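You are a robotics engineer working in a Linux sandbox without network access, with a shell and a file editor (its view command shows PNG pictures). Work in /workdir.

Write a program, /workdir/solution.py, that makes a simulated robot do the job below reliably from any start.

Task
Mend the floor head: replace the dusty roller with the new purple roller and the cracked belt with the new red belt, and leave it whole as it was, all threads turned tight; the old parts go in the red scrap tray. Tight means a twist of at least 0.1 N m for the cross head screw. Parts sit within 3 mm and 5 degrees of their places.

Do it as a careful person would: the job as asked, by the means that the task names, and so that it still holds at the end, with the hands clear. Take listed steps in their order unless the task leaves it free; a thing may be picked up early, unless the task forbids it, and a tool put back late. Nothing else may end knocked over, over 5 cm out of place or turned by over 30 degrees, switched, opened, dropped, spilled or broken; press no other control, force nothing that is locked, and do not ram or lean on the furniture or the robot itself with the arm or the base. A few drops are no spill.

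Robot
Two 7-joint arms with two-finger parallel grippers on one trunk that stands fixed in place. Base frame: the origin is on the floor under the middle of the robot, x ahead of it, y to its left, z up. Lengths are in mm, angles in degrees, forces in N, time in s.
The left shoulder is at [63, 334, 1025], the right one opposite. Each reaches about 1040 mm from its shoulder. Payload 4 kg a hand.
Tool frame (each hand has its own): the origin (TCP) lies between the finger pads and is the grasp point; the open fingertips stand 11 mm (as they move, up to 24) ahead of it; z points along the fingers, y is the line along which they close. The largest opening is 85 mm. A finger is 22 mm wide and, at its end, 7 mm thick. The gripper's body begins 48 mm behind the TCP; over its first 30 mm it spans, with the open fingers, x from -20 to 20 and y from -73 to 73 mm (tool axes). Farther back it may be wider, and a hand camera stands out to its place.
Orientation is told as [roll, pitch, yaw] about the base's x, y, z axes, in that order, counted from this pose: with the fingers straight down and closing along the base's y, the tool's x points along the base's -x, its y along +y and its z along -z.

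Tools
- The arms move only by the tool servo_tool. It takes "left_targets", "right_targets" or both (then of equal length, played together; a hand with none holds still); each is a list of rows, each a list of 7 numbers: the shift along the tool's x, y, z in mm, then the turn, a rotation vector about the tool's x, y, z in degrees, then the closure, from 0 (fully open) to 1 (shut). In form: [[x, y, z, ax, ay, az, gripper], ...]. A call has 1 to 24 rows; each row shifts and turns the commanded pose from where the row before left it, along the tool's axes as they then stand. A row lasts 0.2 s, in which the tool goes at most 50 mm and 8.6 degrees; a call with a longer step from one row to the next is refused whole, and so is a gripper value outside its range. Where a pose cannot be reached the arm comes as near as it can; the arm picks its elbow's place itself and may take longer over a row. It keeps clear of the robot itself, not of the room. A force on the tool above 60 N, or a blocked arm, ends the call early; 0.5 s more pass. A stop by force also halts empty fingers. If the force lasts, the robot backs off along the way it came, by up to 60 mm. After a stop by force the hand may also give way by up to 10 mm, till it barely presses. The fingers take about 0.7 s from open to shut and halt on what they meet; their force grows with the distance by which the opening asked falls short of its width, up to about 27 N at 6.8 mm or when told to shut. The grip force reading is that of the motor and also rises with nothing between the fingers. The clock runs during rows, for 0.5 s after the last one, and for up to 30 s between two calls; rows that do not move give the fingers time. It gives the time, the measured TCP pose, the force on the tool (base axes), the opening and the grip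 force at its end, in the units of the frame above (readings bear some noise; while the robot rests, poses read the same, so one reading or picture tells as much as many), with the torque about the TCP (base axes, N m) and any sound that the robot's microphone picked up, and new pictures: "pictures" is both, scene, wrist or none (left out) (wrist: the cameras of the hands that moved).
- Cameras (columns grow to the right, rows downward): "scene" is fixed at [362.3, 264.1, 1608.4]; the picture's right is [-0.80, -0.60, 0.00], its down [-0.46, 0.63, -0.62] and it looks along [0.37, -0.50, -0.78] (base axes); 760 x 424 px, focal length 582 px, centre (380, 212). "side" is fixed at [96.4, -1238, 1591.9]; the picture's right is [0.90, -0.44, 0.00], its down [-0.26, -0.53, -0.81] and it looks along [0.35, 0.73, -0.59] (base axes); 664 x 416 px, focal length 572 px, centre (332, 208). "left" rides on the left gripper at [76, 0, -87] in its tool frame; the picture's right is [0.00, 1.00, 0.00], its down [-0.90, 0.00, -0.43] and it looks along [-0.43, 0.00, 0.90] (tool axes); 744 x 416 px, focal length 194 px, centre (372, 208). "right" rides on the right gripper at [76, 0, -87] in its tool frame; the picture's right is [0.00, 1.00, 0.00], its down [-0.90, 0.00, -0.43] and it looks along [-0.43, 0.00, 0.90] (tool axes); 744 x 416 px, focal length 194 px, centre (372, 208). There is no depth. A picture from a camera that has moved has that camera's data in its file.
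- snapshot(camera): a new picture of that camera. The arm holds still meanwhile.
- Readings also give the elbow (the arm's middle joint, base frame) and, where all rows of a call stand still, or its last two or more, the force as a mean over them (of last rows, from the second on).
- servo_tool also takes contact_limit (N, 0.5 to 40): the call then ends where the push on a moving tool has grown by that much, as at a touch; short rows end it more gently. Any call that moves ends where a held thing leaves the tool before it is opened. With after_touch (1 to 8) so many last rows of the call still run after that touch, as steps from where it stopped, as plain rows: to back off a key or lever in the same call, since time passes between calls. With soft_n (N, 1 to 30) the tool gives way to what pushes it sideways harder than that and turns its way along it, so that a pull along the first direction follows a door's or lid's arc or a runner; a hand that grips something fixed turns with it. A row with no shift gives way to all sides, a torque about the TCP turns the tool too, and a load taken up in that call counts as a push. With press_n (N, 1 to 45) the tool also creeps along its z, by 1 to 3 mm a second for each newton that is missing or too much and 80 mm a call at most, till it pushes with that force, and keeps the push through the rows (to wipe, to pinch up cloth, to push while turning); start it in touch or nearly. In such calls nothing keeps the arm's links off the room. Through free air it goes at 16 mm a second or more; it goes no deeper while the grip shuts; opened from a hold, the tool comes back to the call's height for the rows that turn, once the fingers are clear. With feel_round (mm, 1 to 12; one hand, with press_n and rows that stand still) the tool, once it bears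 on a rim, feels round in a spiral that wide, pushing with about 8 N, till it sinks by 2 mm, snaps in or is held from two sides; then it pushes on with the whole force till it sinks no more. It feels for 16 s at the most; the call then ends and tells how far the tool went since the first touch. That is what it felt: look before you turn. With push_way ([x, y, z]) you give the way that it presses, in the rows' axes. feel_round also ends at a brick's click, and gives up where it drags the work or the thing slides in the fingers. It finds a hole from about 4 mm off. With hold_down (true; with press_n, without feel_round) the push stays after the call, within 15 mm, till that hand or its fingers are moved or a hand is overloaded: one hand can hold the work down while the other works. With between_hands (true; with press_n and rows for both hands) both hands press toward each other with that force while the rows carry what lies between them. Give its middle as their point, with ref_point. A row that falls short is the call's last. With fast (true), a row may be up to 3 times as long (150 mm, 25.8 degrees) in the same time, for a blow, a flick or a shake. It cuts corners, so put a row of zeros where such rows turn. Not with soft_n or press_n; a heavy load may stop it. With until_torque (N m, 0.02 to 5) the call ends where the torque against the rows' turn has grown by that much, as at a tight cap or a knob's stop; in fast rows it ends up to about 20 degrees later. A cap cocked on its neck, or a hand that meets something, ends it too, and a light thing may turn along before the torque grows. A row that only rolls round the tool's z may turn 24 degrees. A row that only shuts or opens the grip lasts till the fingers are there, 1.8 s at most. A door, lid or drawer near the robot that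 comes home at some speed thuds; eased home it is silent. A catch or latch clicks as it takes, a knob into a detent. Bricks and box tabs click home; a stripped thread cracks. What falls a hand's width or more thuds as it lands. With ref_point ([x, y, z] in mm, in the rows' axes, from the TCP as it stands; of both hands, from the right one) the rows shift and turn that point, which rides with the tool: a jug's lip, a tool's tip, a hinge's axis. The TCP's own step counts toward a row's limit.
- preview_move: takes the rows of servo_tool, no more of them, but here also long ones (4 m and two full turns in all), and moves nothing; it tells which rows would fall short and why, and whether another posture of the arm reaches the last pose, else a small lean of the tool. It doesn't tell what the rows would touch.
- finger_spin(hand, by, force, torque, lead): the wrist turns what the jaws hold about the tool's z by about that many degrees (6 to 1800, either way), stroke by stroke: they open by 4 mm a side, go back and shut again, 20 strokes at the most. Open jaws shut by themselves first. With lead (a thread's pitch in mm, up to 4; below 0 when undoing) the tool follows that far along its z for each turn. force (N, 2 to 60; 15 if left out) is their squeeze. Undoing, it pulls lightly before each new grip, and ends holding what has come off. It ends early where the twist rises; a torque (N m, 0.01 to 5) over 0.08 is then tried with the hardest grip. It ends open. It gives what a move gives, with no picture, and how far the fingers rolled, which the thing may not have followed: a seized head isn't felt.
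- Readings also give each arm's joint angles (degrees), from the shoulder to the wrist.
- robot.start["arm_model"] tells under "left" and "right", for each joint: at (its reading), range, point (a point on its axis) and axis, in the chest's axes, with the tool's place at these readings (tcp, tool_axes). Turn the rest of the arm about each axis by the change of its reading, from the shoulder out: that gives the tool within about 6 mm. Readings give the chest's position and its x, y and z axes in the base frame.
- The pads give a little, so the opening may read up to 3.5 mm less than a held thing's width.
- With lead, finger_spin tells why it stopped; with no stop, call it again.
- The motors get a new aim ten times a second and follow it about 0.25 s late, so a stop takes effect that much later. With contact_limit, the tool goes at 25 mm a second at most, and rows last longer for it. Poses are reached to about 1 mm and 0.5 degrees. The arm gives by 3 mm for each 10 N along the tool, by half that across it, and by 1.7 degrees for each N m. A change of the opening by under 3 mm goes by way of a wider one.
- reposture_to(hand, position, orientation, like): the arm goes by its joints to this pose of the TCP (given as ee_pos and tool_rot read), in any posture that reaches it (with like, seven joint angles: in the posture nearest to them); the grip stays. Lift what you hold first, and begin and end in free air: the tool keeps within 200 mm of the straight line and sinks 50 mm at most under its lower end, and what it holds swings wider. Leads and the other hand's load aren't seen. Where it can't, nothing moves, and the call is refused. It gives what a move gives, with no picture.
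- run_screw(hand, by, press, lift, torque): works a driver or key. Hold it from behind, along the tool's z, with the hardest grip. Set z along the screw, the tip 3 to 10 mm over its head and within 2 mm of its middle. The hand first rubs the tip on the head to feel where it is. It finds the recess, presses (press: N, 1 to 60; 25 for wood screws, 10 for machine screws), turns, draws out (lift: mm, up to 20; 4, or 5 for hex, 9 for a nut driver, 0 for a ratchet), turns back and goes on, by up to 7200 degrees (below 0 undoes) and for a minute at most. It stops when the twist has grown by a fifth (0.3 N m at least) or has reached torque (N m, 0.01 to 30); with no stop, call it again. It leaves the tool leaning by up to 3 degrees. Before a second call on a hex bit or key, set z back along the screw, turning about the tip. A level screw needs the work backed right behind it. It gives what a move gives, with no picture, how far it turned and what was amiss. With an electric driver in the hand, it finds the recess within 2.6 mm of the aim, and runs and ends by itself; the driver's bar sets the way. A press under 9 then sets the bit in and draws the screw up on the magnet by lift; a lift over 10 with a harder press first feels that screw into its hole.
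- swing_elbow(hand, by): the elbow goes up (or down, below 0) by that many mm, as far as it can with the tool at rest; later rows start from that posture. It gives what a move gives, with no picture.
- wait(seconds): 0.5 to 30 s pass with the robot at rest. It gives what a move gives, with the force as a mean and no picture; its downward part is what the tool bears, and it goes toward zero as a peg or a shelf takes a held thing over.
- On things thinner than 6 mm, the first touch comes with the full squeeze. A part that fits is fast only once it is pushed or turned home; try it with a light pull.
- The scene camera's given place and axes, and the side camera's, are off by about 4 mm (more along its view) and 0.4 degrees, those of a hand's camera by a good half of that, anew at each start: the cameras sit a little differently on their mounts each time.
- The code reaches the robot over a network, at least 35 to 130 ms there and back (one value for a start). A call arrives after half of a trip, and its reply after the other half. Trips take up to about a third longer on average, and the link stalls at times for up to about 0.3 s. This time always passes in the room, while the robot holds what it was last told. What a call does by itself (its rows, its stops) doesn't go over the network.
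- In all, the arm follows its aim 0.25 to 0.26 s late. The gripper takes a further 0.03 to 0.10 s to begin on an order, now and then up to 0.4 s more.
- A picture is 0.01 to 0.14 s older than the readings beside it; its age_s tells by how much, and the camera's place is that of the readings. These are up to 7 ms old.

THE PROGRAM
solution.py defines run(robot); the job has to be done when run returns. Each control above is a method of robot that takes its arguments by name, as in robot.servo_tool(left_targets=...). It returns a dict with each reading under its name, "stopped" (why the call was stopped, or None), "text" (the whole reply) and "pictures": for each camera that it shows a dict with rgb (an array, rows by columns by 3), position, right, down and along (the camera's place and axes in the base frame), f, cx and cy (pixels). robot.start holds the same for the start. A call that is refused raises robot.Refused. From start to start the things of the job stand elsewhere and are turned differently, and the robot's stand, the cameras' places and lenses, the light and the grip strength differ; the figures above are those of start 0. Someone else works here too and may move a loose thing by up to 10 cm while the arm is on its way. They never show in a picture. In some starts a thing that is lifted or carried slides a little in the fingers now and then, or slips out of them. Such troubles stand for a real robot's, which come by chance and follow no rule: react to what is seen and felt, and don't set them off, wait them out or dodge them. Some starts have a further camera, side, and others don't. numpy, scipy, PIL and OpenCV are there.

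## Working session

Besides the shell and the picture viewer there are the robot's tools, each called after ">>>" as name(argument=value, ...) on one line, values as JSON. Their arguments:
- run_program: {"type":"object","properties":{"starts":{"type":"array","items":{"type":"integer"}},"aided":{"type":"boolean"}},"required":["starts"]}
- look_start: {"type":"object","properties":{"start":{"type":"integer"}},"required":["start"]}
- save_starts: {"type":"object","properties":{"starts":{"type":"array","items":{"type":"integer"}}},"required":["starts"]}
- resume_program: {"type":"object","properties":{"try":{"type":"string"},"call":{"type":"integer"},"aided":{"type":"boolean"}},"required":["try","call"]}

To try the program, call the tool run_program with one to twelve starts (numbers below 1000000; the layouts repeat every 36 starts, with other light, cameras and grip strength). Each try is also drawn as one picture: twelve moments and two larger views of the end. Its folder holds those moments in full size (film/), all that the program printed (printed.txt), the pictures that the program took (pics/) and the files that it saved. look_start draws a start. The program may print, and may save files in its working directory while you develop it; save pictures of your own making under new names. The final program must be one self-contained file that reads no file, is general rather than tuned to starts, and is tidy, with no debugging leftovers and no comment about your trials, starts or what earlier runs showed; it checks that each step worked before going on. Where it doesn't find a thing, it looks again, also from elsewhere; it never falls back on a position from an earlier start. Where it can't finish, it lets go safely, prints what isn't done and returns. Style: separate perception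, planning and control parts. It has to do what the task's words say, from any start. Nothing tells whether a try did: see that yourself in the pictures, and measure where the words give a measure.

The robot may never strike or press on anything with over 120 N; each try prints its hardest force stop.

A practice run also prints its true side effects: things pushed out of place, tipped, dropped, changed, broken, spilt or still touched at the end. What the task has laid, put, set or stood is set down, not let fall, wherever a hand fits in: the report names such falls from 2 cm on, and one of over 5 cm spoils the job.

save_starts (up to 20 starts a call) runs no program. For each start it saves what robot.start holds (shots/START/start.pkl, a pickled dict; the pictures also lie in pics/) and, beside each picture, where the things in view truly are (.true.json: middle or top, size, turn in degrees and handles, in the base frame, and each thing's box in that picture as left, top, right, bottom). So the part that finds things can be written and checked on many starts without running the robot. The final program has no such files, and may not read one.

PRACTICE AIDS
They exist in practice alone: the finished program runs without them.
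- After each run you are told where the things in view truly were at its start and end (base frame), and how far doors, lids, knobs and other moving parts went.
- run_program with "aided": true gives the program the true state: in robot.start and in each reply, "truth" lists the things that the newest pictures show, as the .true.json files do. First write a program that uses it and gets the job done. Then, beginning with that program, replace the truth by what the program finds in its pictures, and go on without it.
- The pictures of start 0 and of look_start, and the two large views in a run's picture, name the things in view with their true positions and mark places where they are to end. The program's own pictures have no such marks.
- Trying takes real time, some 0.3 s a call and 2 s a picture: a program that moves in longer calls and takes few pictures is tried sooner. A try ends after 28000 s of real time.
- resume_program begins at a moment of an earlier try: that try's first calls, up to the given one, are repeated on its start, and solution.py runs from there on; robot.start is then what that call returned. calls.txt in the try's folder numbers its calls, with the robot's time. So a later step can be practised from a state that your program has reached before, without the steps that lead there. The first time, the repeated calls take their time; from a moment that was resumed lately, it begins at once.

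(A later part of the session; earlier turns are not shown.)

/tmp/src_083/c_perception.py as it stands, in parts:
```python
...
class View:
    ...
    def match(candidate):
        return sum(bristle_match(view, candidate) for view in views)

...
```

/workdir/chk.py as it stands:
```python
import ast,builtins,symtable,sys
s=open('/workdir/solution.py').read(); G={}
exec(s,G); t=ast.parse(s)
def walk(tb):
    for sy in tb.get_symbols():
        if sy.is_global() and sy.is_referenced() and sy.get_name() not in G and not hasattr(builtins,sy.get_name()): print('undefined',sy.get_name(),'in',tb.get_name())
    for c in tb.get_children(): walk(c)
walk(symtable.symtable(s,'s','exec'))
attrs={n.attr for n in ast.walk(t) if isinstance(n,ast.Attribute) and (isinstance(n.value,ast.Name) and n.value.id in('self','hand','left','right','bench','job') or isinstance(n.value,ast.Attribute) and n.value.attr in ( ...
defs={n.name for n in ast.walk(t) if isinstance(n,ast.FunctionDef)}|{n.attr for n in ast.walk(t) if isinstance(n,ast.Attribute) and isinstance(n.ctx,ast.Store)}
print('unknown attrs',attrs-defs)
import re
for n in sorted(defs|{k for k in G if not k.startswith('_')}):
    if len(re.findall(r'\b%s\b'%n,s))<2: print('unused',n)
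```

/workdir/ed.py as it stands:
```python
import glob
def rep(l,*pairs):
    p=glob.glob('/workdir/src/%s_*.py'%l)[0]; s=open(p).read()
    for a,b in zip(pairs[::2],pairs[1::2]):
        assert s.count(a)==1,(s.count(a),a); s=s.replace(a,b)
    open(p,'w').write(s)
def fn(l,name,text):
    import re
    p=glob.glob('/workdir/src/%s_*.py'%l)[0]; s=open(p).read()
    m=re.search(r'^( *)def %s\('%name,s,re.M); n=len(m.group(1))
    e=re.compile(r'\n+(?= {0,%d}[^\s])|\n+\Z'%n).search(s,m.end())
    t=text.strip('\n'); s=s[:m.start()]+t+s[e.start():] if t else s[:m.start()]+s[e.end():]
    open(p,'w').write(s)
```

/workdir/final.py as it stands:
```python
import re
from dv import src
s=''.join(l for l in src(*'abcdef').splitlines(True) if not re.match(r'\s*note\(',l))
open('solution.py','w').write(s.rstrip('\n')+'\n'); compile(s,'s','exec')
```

>>> resume_program(try="078_start123", call=215)

```text
start 123: the program ran to its end; ended at 544 s after 60 calls; force stops 0; side effects: none; picture: runs/090_start123/film.png
truly, at the start (base frame, mm): purple roller middle [717.0, -46.0, 738.0], turned -3.0 degrees; red belt middle [582.0, -404.0, 724.0], turned -30.0 degrees; yellow belt cover middle [685.0, -146.0, 767.0], turned -90.0 degrees; grey sole plate middle [685.0, -263.0, 786.0], turned -90.0 degrees; dusty roller middle [647.0, -253.0, 760.0], turned -90.0 degrees; scrap top [658.0, -570.0, 724.0], turned -90.0 degrees; electric cross screwdriver middle [829.0, -460.0, 879.0], turned -90.0 degrees; red scrap tray middle [658.0, -570.0, 732.0], turned -90.0 degrees; yellow bristle strip middle [610.0, -725.0, 785.0], turned -90.0 degrees
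truly, at the end (base frame, mm): purple roller middle [647.0, -253.0, 760.0], turned -90.0 degrees; red belt middle [582.0, -404.0, 724.0], turned -30.0 degrees; yellow belt cover middle [615.0, 50.0, 747.0], turned -90.0 degrees; grey sole plate middle [752.0, -282.0, 792.0], turned -90.0 degrees; cross head screw middle [759.0, -207.0, 787.0], turned -93.0 degrees; cross head screw middle [807.0, -224.0, 788.0], turned -157.0 degrees; dusty roller middle [658.0, -588.0, 743.0], turned 0.0 degrees; cracked belt middle [662.0, -546.0, 737.0], turned -90.0 degrees; scrap top [659.0, -573.0, 724.0], turned -90.0 degrees; leaflet middle [915.0, -147.0, 868.0], turned -89.0 degrees; electric cross screwdriver middle [830.0, -460.0, 879.0], turned -90.0 degrees; blue mailer right front ear middle [476.0, 461.0, 721.0], turned to -0.0 degrees (shut 90.0, open 0.0); blue mailer right wall top middle [560.0, 415.0, 721.0], turned to 0.0 degrees (shut 90.0, open 0.0); blue mailer right inner wall middle [560.0, 381.0, 721.0], turned to 0.0 degrees (shut 90.0, open 0.0); blue mailer right outer wall middle [560.0, 450.0, 721.0], turned to -0.0 degrees (shut 90.0, open 0.0); blue mailer front wall middle [475.0, 580.0, 721.0], turned to 0.0 degrees (shut 90.0, open 0.0)
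truly, parts that move: blue mailer right front ear turns from 90 (shut) to 0 (open) degrees: -0 at the start, -0 to -0 on the way, -0 at the end; blue mailer right wall top turns from 90 (shut) to 0 (open) degrees: 0 at the start, 0 to 0 on the way, 0 at the end; blue mailer right inner wall turns from 90 (shut) to 0 (open) degrees: 0 at the start, 0 to 0 on the way, 0 at the end; blue mailer right outer wall turns from 90 (shut) to 0 (open) degrees: -0 at the start, -0 to -0 on the way, -0 at the end; blue mailer front wall turns from 90 (shut) to 0 (open) degrees: 0 at the start, 0 to 0 on the way, 0 at the end; blue mailer right back ear turns from 90 (shut) to 0 (open) degrees: 0 at the start, 0 to 0 on the way, 0 at the end; blue mailer right lid wing turns from 90 (shut) to 0 (open) degrees: 0 at the start, 0 to 0 on the way, 0 at the end
ok 0
```

>>> resume_program(try="077_start76", call=209)

```text
start 76: the program ran to its end; ended at 507 s after 60 calls; force stops 0; side effects: none; picture: runs/091_start76/film.png
truly, at the start (base frame, mm): purple roller middle [552.0, -248.0, 743.0], turned -90.0 degrees; red belt middle [544.0, -407.0, 733.0], turned 82.0 degrees; yellow belt cover middle [685.0, -146.0, 767.0], turned -90.0 degrees; grey sole plate middle [685.0, -263.0, 786.0], turned -90.0 degrees; dusty roller middle [647.0, -253.0, 760.0], turned -90.0 degrees; scrap top [658.0, -570.0, 724.0], turned -90.0 degrees; yellow bristle strip middle [610.0, -725.0, 785.0], turned -90.0 degrees; green bristle strip middle [660.0, -725.0, 785.0], turned -90.0 degrees; red scrap tray middle [658.0, -570.0, 732.0], turned -90.0 degrees; green bristle strip middle [710.0, -725.0, 785.0], turned -90.0 degrees; electric cross screwdriver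 middle [829.0, -460.0, 879.0], turned -90.0 degrees; address label middle [713.0, 250.0, 795.0], turned -90.0 degrees; yellow bristle strip middle [760.0, -725.0, 785.0], turned -90.0 degrees; way bar (green end pushed in: it drives in; red: o middle [834.0, -460.0, 828.0], slid to -5.0 (shut -5.0, open 5.0); electric cross screwdriver shaft middle [828.0, -460.0, 775.0], turned to 0.0 degrees (shut 0.0, open 360.0); label feeder middle [761.0, 250.0, 757.0], turned -90.0 degrees
truly, at the end (base frame, mm): purple roller middle [647.0, -253.0, 760.0], turned -90.0 degrees; red belt middle [544.0, -407.0, 733.0], turned 82.0 degrees; yellow belt cover middle [645.0, -42.0, 747.0], turned -90.0 degrees; grey sole plate middle [752.0, -280.0, 792.0], turned -90.0 degrees; cross head screw middle [759.0, -206.0, 787.0], turned 161.0 degrees; cross head screw middle [807.0, -223.0, 788.0], turned -161.0 degrees; dusty roller middle [661.0, -587.0, 742.0], turned 0.0 degrees; cracked belt middle [659.0, -546.0, 737.0], turned -90.0 degrees; scrap top [658.0, -572.0, 724.0], turned -90.0 degrees; leaflet middle [904.0, -98.0, 868.0], turned -93.0 degrees; electric cross screwdriver middle [829.0, -460.0, 879.0], turned -90.0 degrees; blue mailer right front ear middle [477.0, 461.0, 721.0], turned to -0.0 degrees (shut 90.0, open 0.0); blue mailer right wall top middle [560.0, 415.0, 721.0], turned to 0.0 degrees (shut 90.0, open 0.0); blue mailer right inner wall middle [560.0, 381.0, 721.0], turned to 0.0 degrees (shut 90.0, open 0.0); blue mailer right outer wall middle [560.0, 450.0, 721.0], turned to -0.0 degrees (shut 90.0, open 0.0); blue mailer front wall middle [475.0, 580.0, 721.0], turned to 0.0 degrees (shut 90.0, open 0.0)
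truly, parts that move: way bar (green end pushed in: it drives in; red: o slides from -5 (shut) to 5 (open) mm: -5 at the start, -5 to -5 on the way, -5 at the end; electric cross screwdriver shaft turns from 0 (shut) to 360 (open) degrees: 0 at the start, 0 to 11586.3 on the way, 11586.3 at the end; blue mailer right front ear turns from 90 (shut) to 0 (open) degrees: -0 at the start, -0 to -0 on the way, -0 at the end; blue mailer right wall top turns from 90 (shut) to 0 (open) degrees: 0 at the start, 0 to 0 on the way, 0 at the end; blue mailer right inner wall turns from 90 (shut) to 0 (open) degrees: 0 at the start, 0 to 0 on the way, 0 at the end; blue mailer right outer wall turns from 90 (shut) to 0 (open) degrees: -0 at the start, -0 to -0 on the way, -0 at the end; blue mailer front wall turns from 90 (shut) to 0 (open) degrees: 0 at the start, 0 to 0 on the way, 0 at the end; blue mailer right back ear turns from 90 (shut) to 0 (open) degrees: 0 at the start, 0 to 0 on the way, 0 at the end
ok 0
```

```bash
cd /workdir && for r in runs/089_* runs/09[01]_*; do echo == $r; grep "^GAUGE\|^SPOT new\|^SETB\|^roller\|^press\|^END" $r/log.txt | cut -c1-125; done
```

```text
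== runs/089_start118
SPOT new roller [672.8 -68.9 738.6] [-1.9  2.2 96.3] | T 
GAUGE new roller [672.2 -68.7 783.4] [ 0.3 -1.2 96.3] d [-0.   0.6  1.1] [-0.8 -3.5  0. ] 0.65 200 | T 
GAUGE new roller [ 646.7 -256.   818.9] [-0.9 -0.1  0. ] d [ 0.  -1.4  0.1] [-0.9  0.   0.1] 0.46 142 | T 
SPOT new roller [630.7 -48.8 738.1] [-1.6  1.6 89.5] | T 
GAUGE new roller [630.1 -49.2 782.6] [ 0.9 -1.9 89.4] d [0.  0.6 1. ] [-0.6 -3.5  0. ] 0.64 200 | T 
GAUGE new roller [ 644.9 -255.8  818.5] [-1.  -0.6  0.1] d [ 0.  -1.2  0.5] [-0.7 -0.5  0. ] 0.46 145 | T 
roller wiggle [ 0.8  0.3 24.9]
roller wiggle [ 1.5  0.6 23.2]
roller [ 1.3  0.5 23.1]
press heights new roller [0.4 0. ]
END real 100
== runs/090_start123
SPOT new roller [717.6 -46.  738.5] [ 0.5 -0.3 87. ] | T 
GAUGE new roller [716.1 -45.1 783.2] [ 0.5 -1.5 87.1] d [0.  1.2 0.6] [-0.5 -0.5  0. ] 0.68 210 | T 
GAUGE new roller [ 646.9 -251.   818.4] [-0.2 -0.5  0.4] d [0.  0.8 0.8] [-0.6 -0.5  0. ] 0.56 174 | T 
SPOT new roller [635.4 -47.5 738.9] [-1.4  2.2 90.4] | T 
GAUGE new roller [636.3 -46.9 784. ] [-1.5  0.8 90.6] d [-0.  -0.8  0.8] [-0.9 -0.5  0. ] 0.65 203 | T 
GAUGE new roller [ 649.  -252.6  819.1] [-0.5 -0.4  0.2] d [0.  0.9 1. ] [-0.6 -0.5  0. ] 0.51 158 | T 
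roller wiggle [-0.3 -0.5 20.2]
roller [-0.3 -0.5 20. ]
press heights new roller [0. 0.]
END real 91
== runs/091_start76
SPOT new roller [ 552.6 -248.9  742.9] [-0.   1.   0.1] | T 
GAUGE new roller [ 552.9 -250.4  788.7] [-0.1  2.2 -0.1] d [ 0.  -1.4  0.9] [-0.4  1.5 -0. ] 0.55 159 | T 
GAUGE new roller [ 648.1 -254.5  822.2] [-0.9 -3.  -0. ] d [-0.   0.1  1.3] [-1.1 -3.   0. ] 0.50 146 | T 
SPOT new roller [612.6  51.  737.7] [-0.2  0.6 90.5] | T 
GAUGE new roller [611.4  52.  781.9] [ 0.  -0.8 90.6] d [-0.   1.7  1.1] [-0.6 -1.   0. ] 0.66 183 | T 
GAUGE new roller [ 648.5 -252.2  819.9] [-0.7 -0.2  0.3] d [0.  0.4 1.4] [-0.7 -0.   0. ] 0.41 113 | T 
roller wiggle [-0.9  0.6 21.2]
roller [-0.9  0.6 21.2]
press heights new roller [0.1 0.3]
END real 85
```

```bash
cd /workdir && python - <<'EOF'
import glob,re,collections
S=collections.defaultdict(list)
for f in sorted(glob.glob('runs/0[67][0-9]_start*/log.txt')):
    if f[5:8] not in('067','072','077','078'): continue
    for l in open(f):
        m=re.match(r'GAUGE ([a-z ]+) \[.*\] ([\d.]+) (\d+) \|',l)
        if m: S['G '+m.group(1)].append((float(m.group(2)),f[14:-8]))
        m=re.match(r'seated ([a-z ]+) \[.*\(([\d.]+), (\d+)\)',l)
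        if m: S['S '+m.group(1)].append((round(float(m.group(2)),2),f[14:-8]))
for k,v in S.items(): v.sort(); print(k,len(v),v[:7],v[len(v)//2][0])
EOF
```

```text
G new roller 88 [(0.36, '110'), (0.42, '103'), (0.43, '72'), (0.43, '78'), (0.43, '87'), (0.44, '73'), (0.45, '75')] 0.54
G new belt 100 [(0.55, '83'), (0.58, '168'), (0.6, '123'), (0.62, '87'), (0.63, '133'), (0.64, '80'), (0.65, '133')] 0.78
S new belt 42 [(0.6, '133'), (0.61, '103'), (0.65, '72'), (0.65, '80'), (0.66, '79'), (0.67, '81'), (0.67, '87')] 0.74
G belt cover 42 [(0.8, '78'), (0.81, '116'), (0.81, '75'), (0.82, '103'), (0.82, '104'), (0.82, '106'), (0.82, '72')] 0.88
S belt cover 41 [(0.78, '133'), (0.79, '100'), (0.79, '72'), (0.79, '81'), (0.79, '87'), (0.8, '101'), (0.8, '104')] 0.9
G sole plate 41 [(0.55, '127'), (0.55, '80'), (0.57, '106'), (0.64, '82'), (0.72, '104'), (0.72, '105'), (0.73, '163')] 0.84
S sole plate 41 [(0.99, '72'), (0.99, '94'), (1.0, '100'), (1.0, '101'), (1.0, '102'), (1.0, '103'), (1.0, '104')] 1.0
```

```bash
cd /workdir && PYTHONPATH=. python -c "
from ed import *
rep('f','if found.share < 0.35:','if found.share < 0.3:')" && cp -r src /tmp/src_092 && python final.py && python chk.py | grep -v "in top"; awk 'length>120' solution.py; wc -l solution.py
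```

```text
unknown attrs set()
1954 solution.py
```

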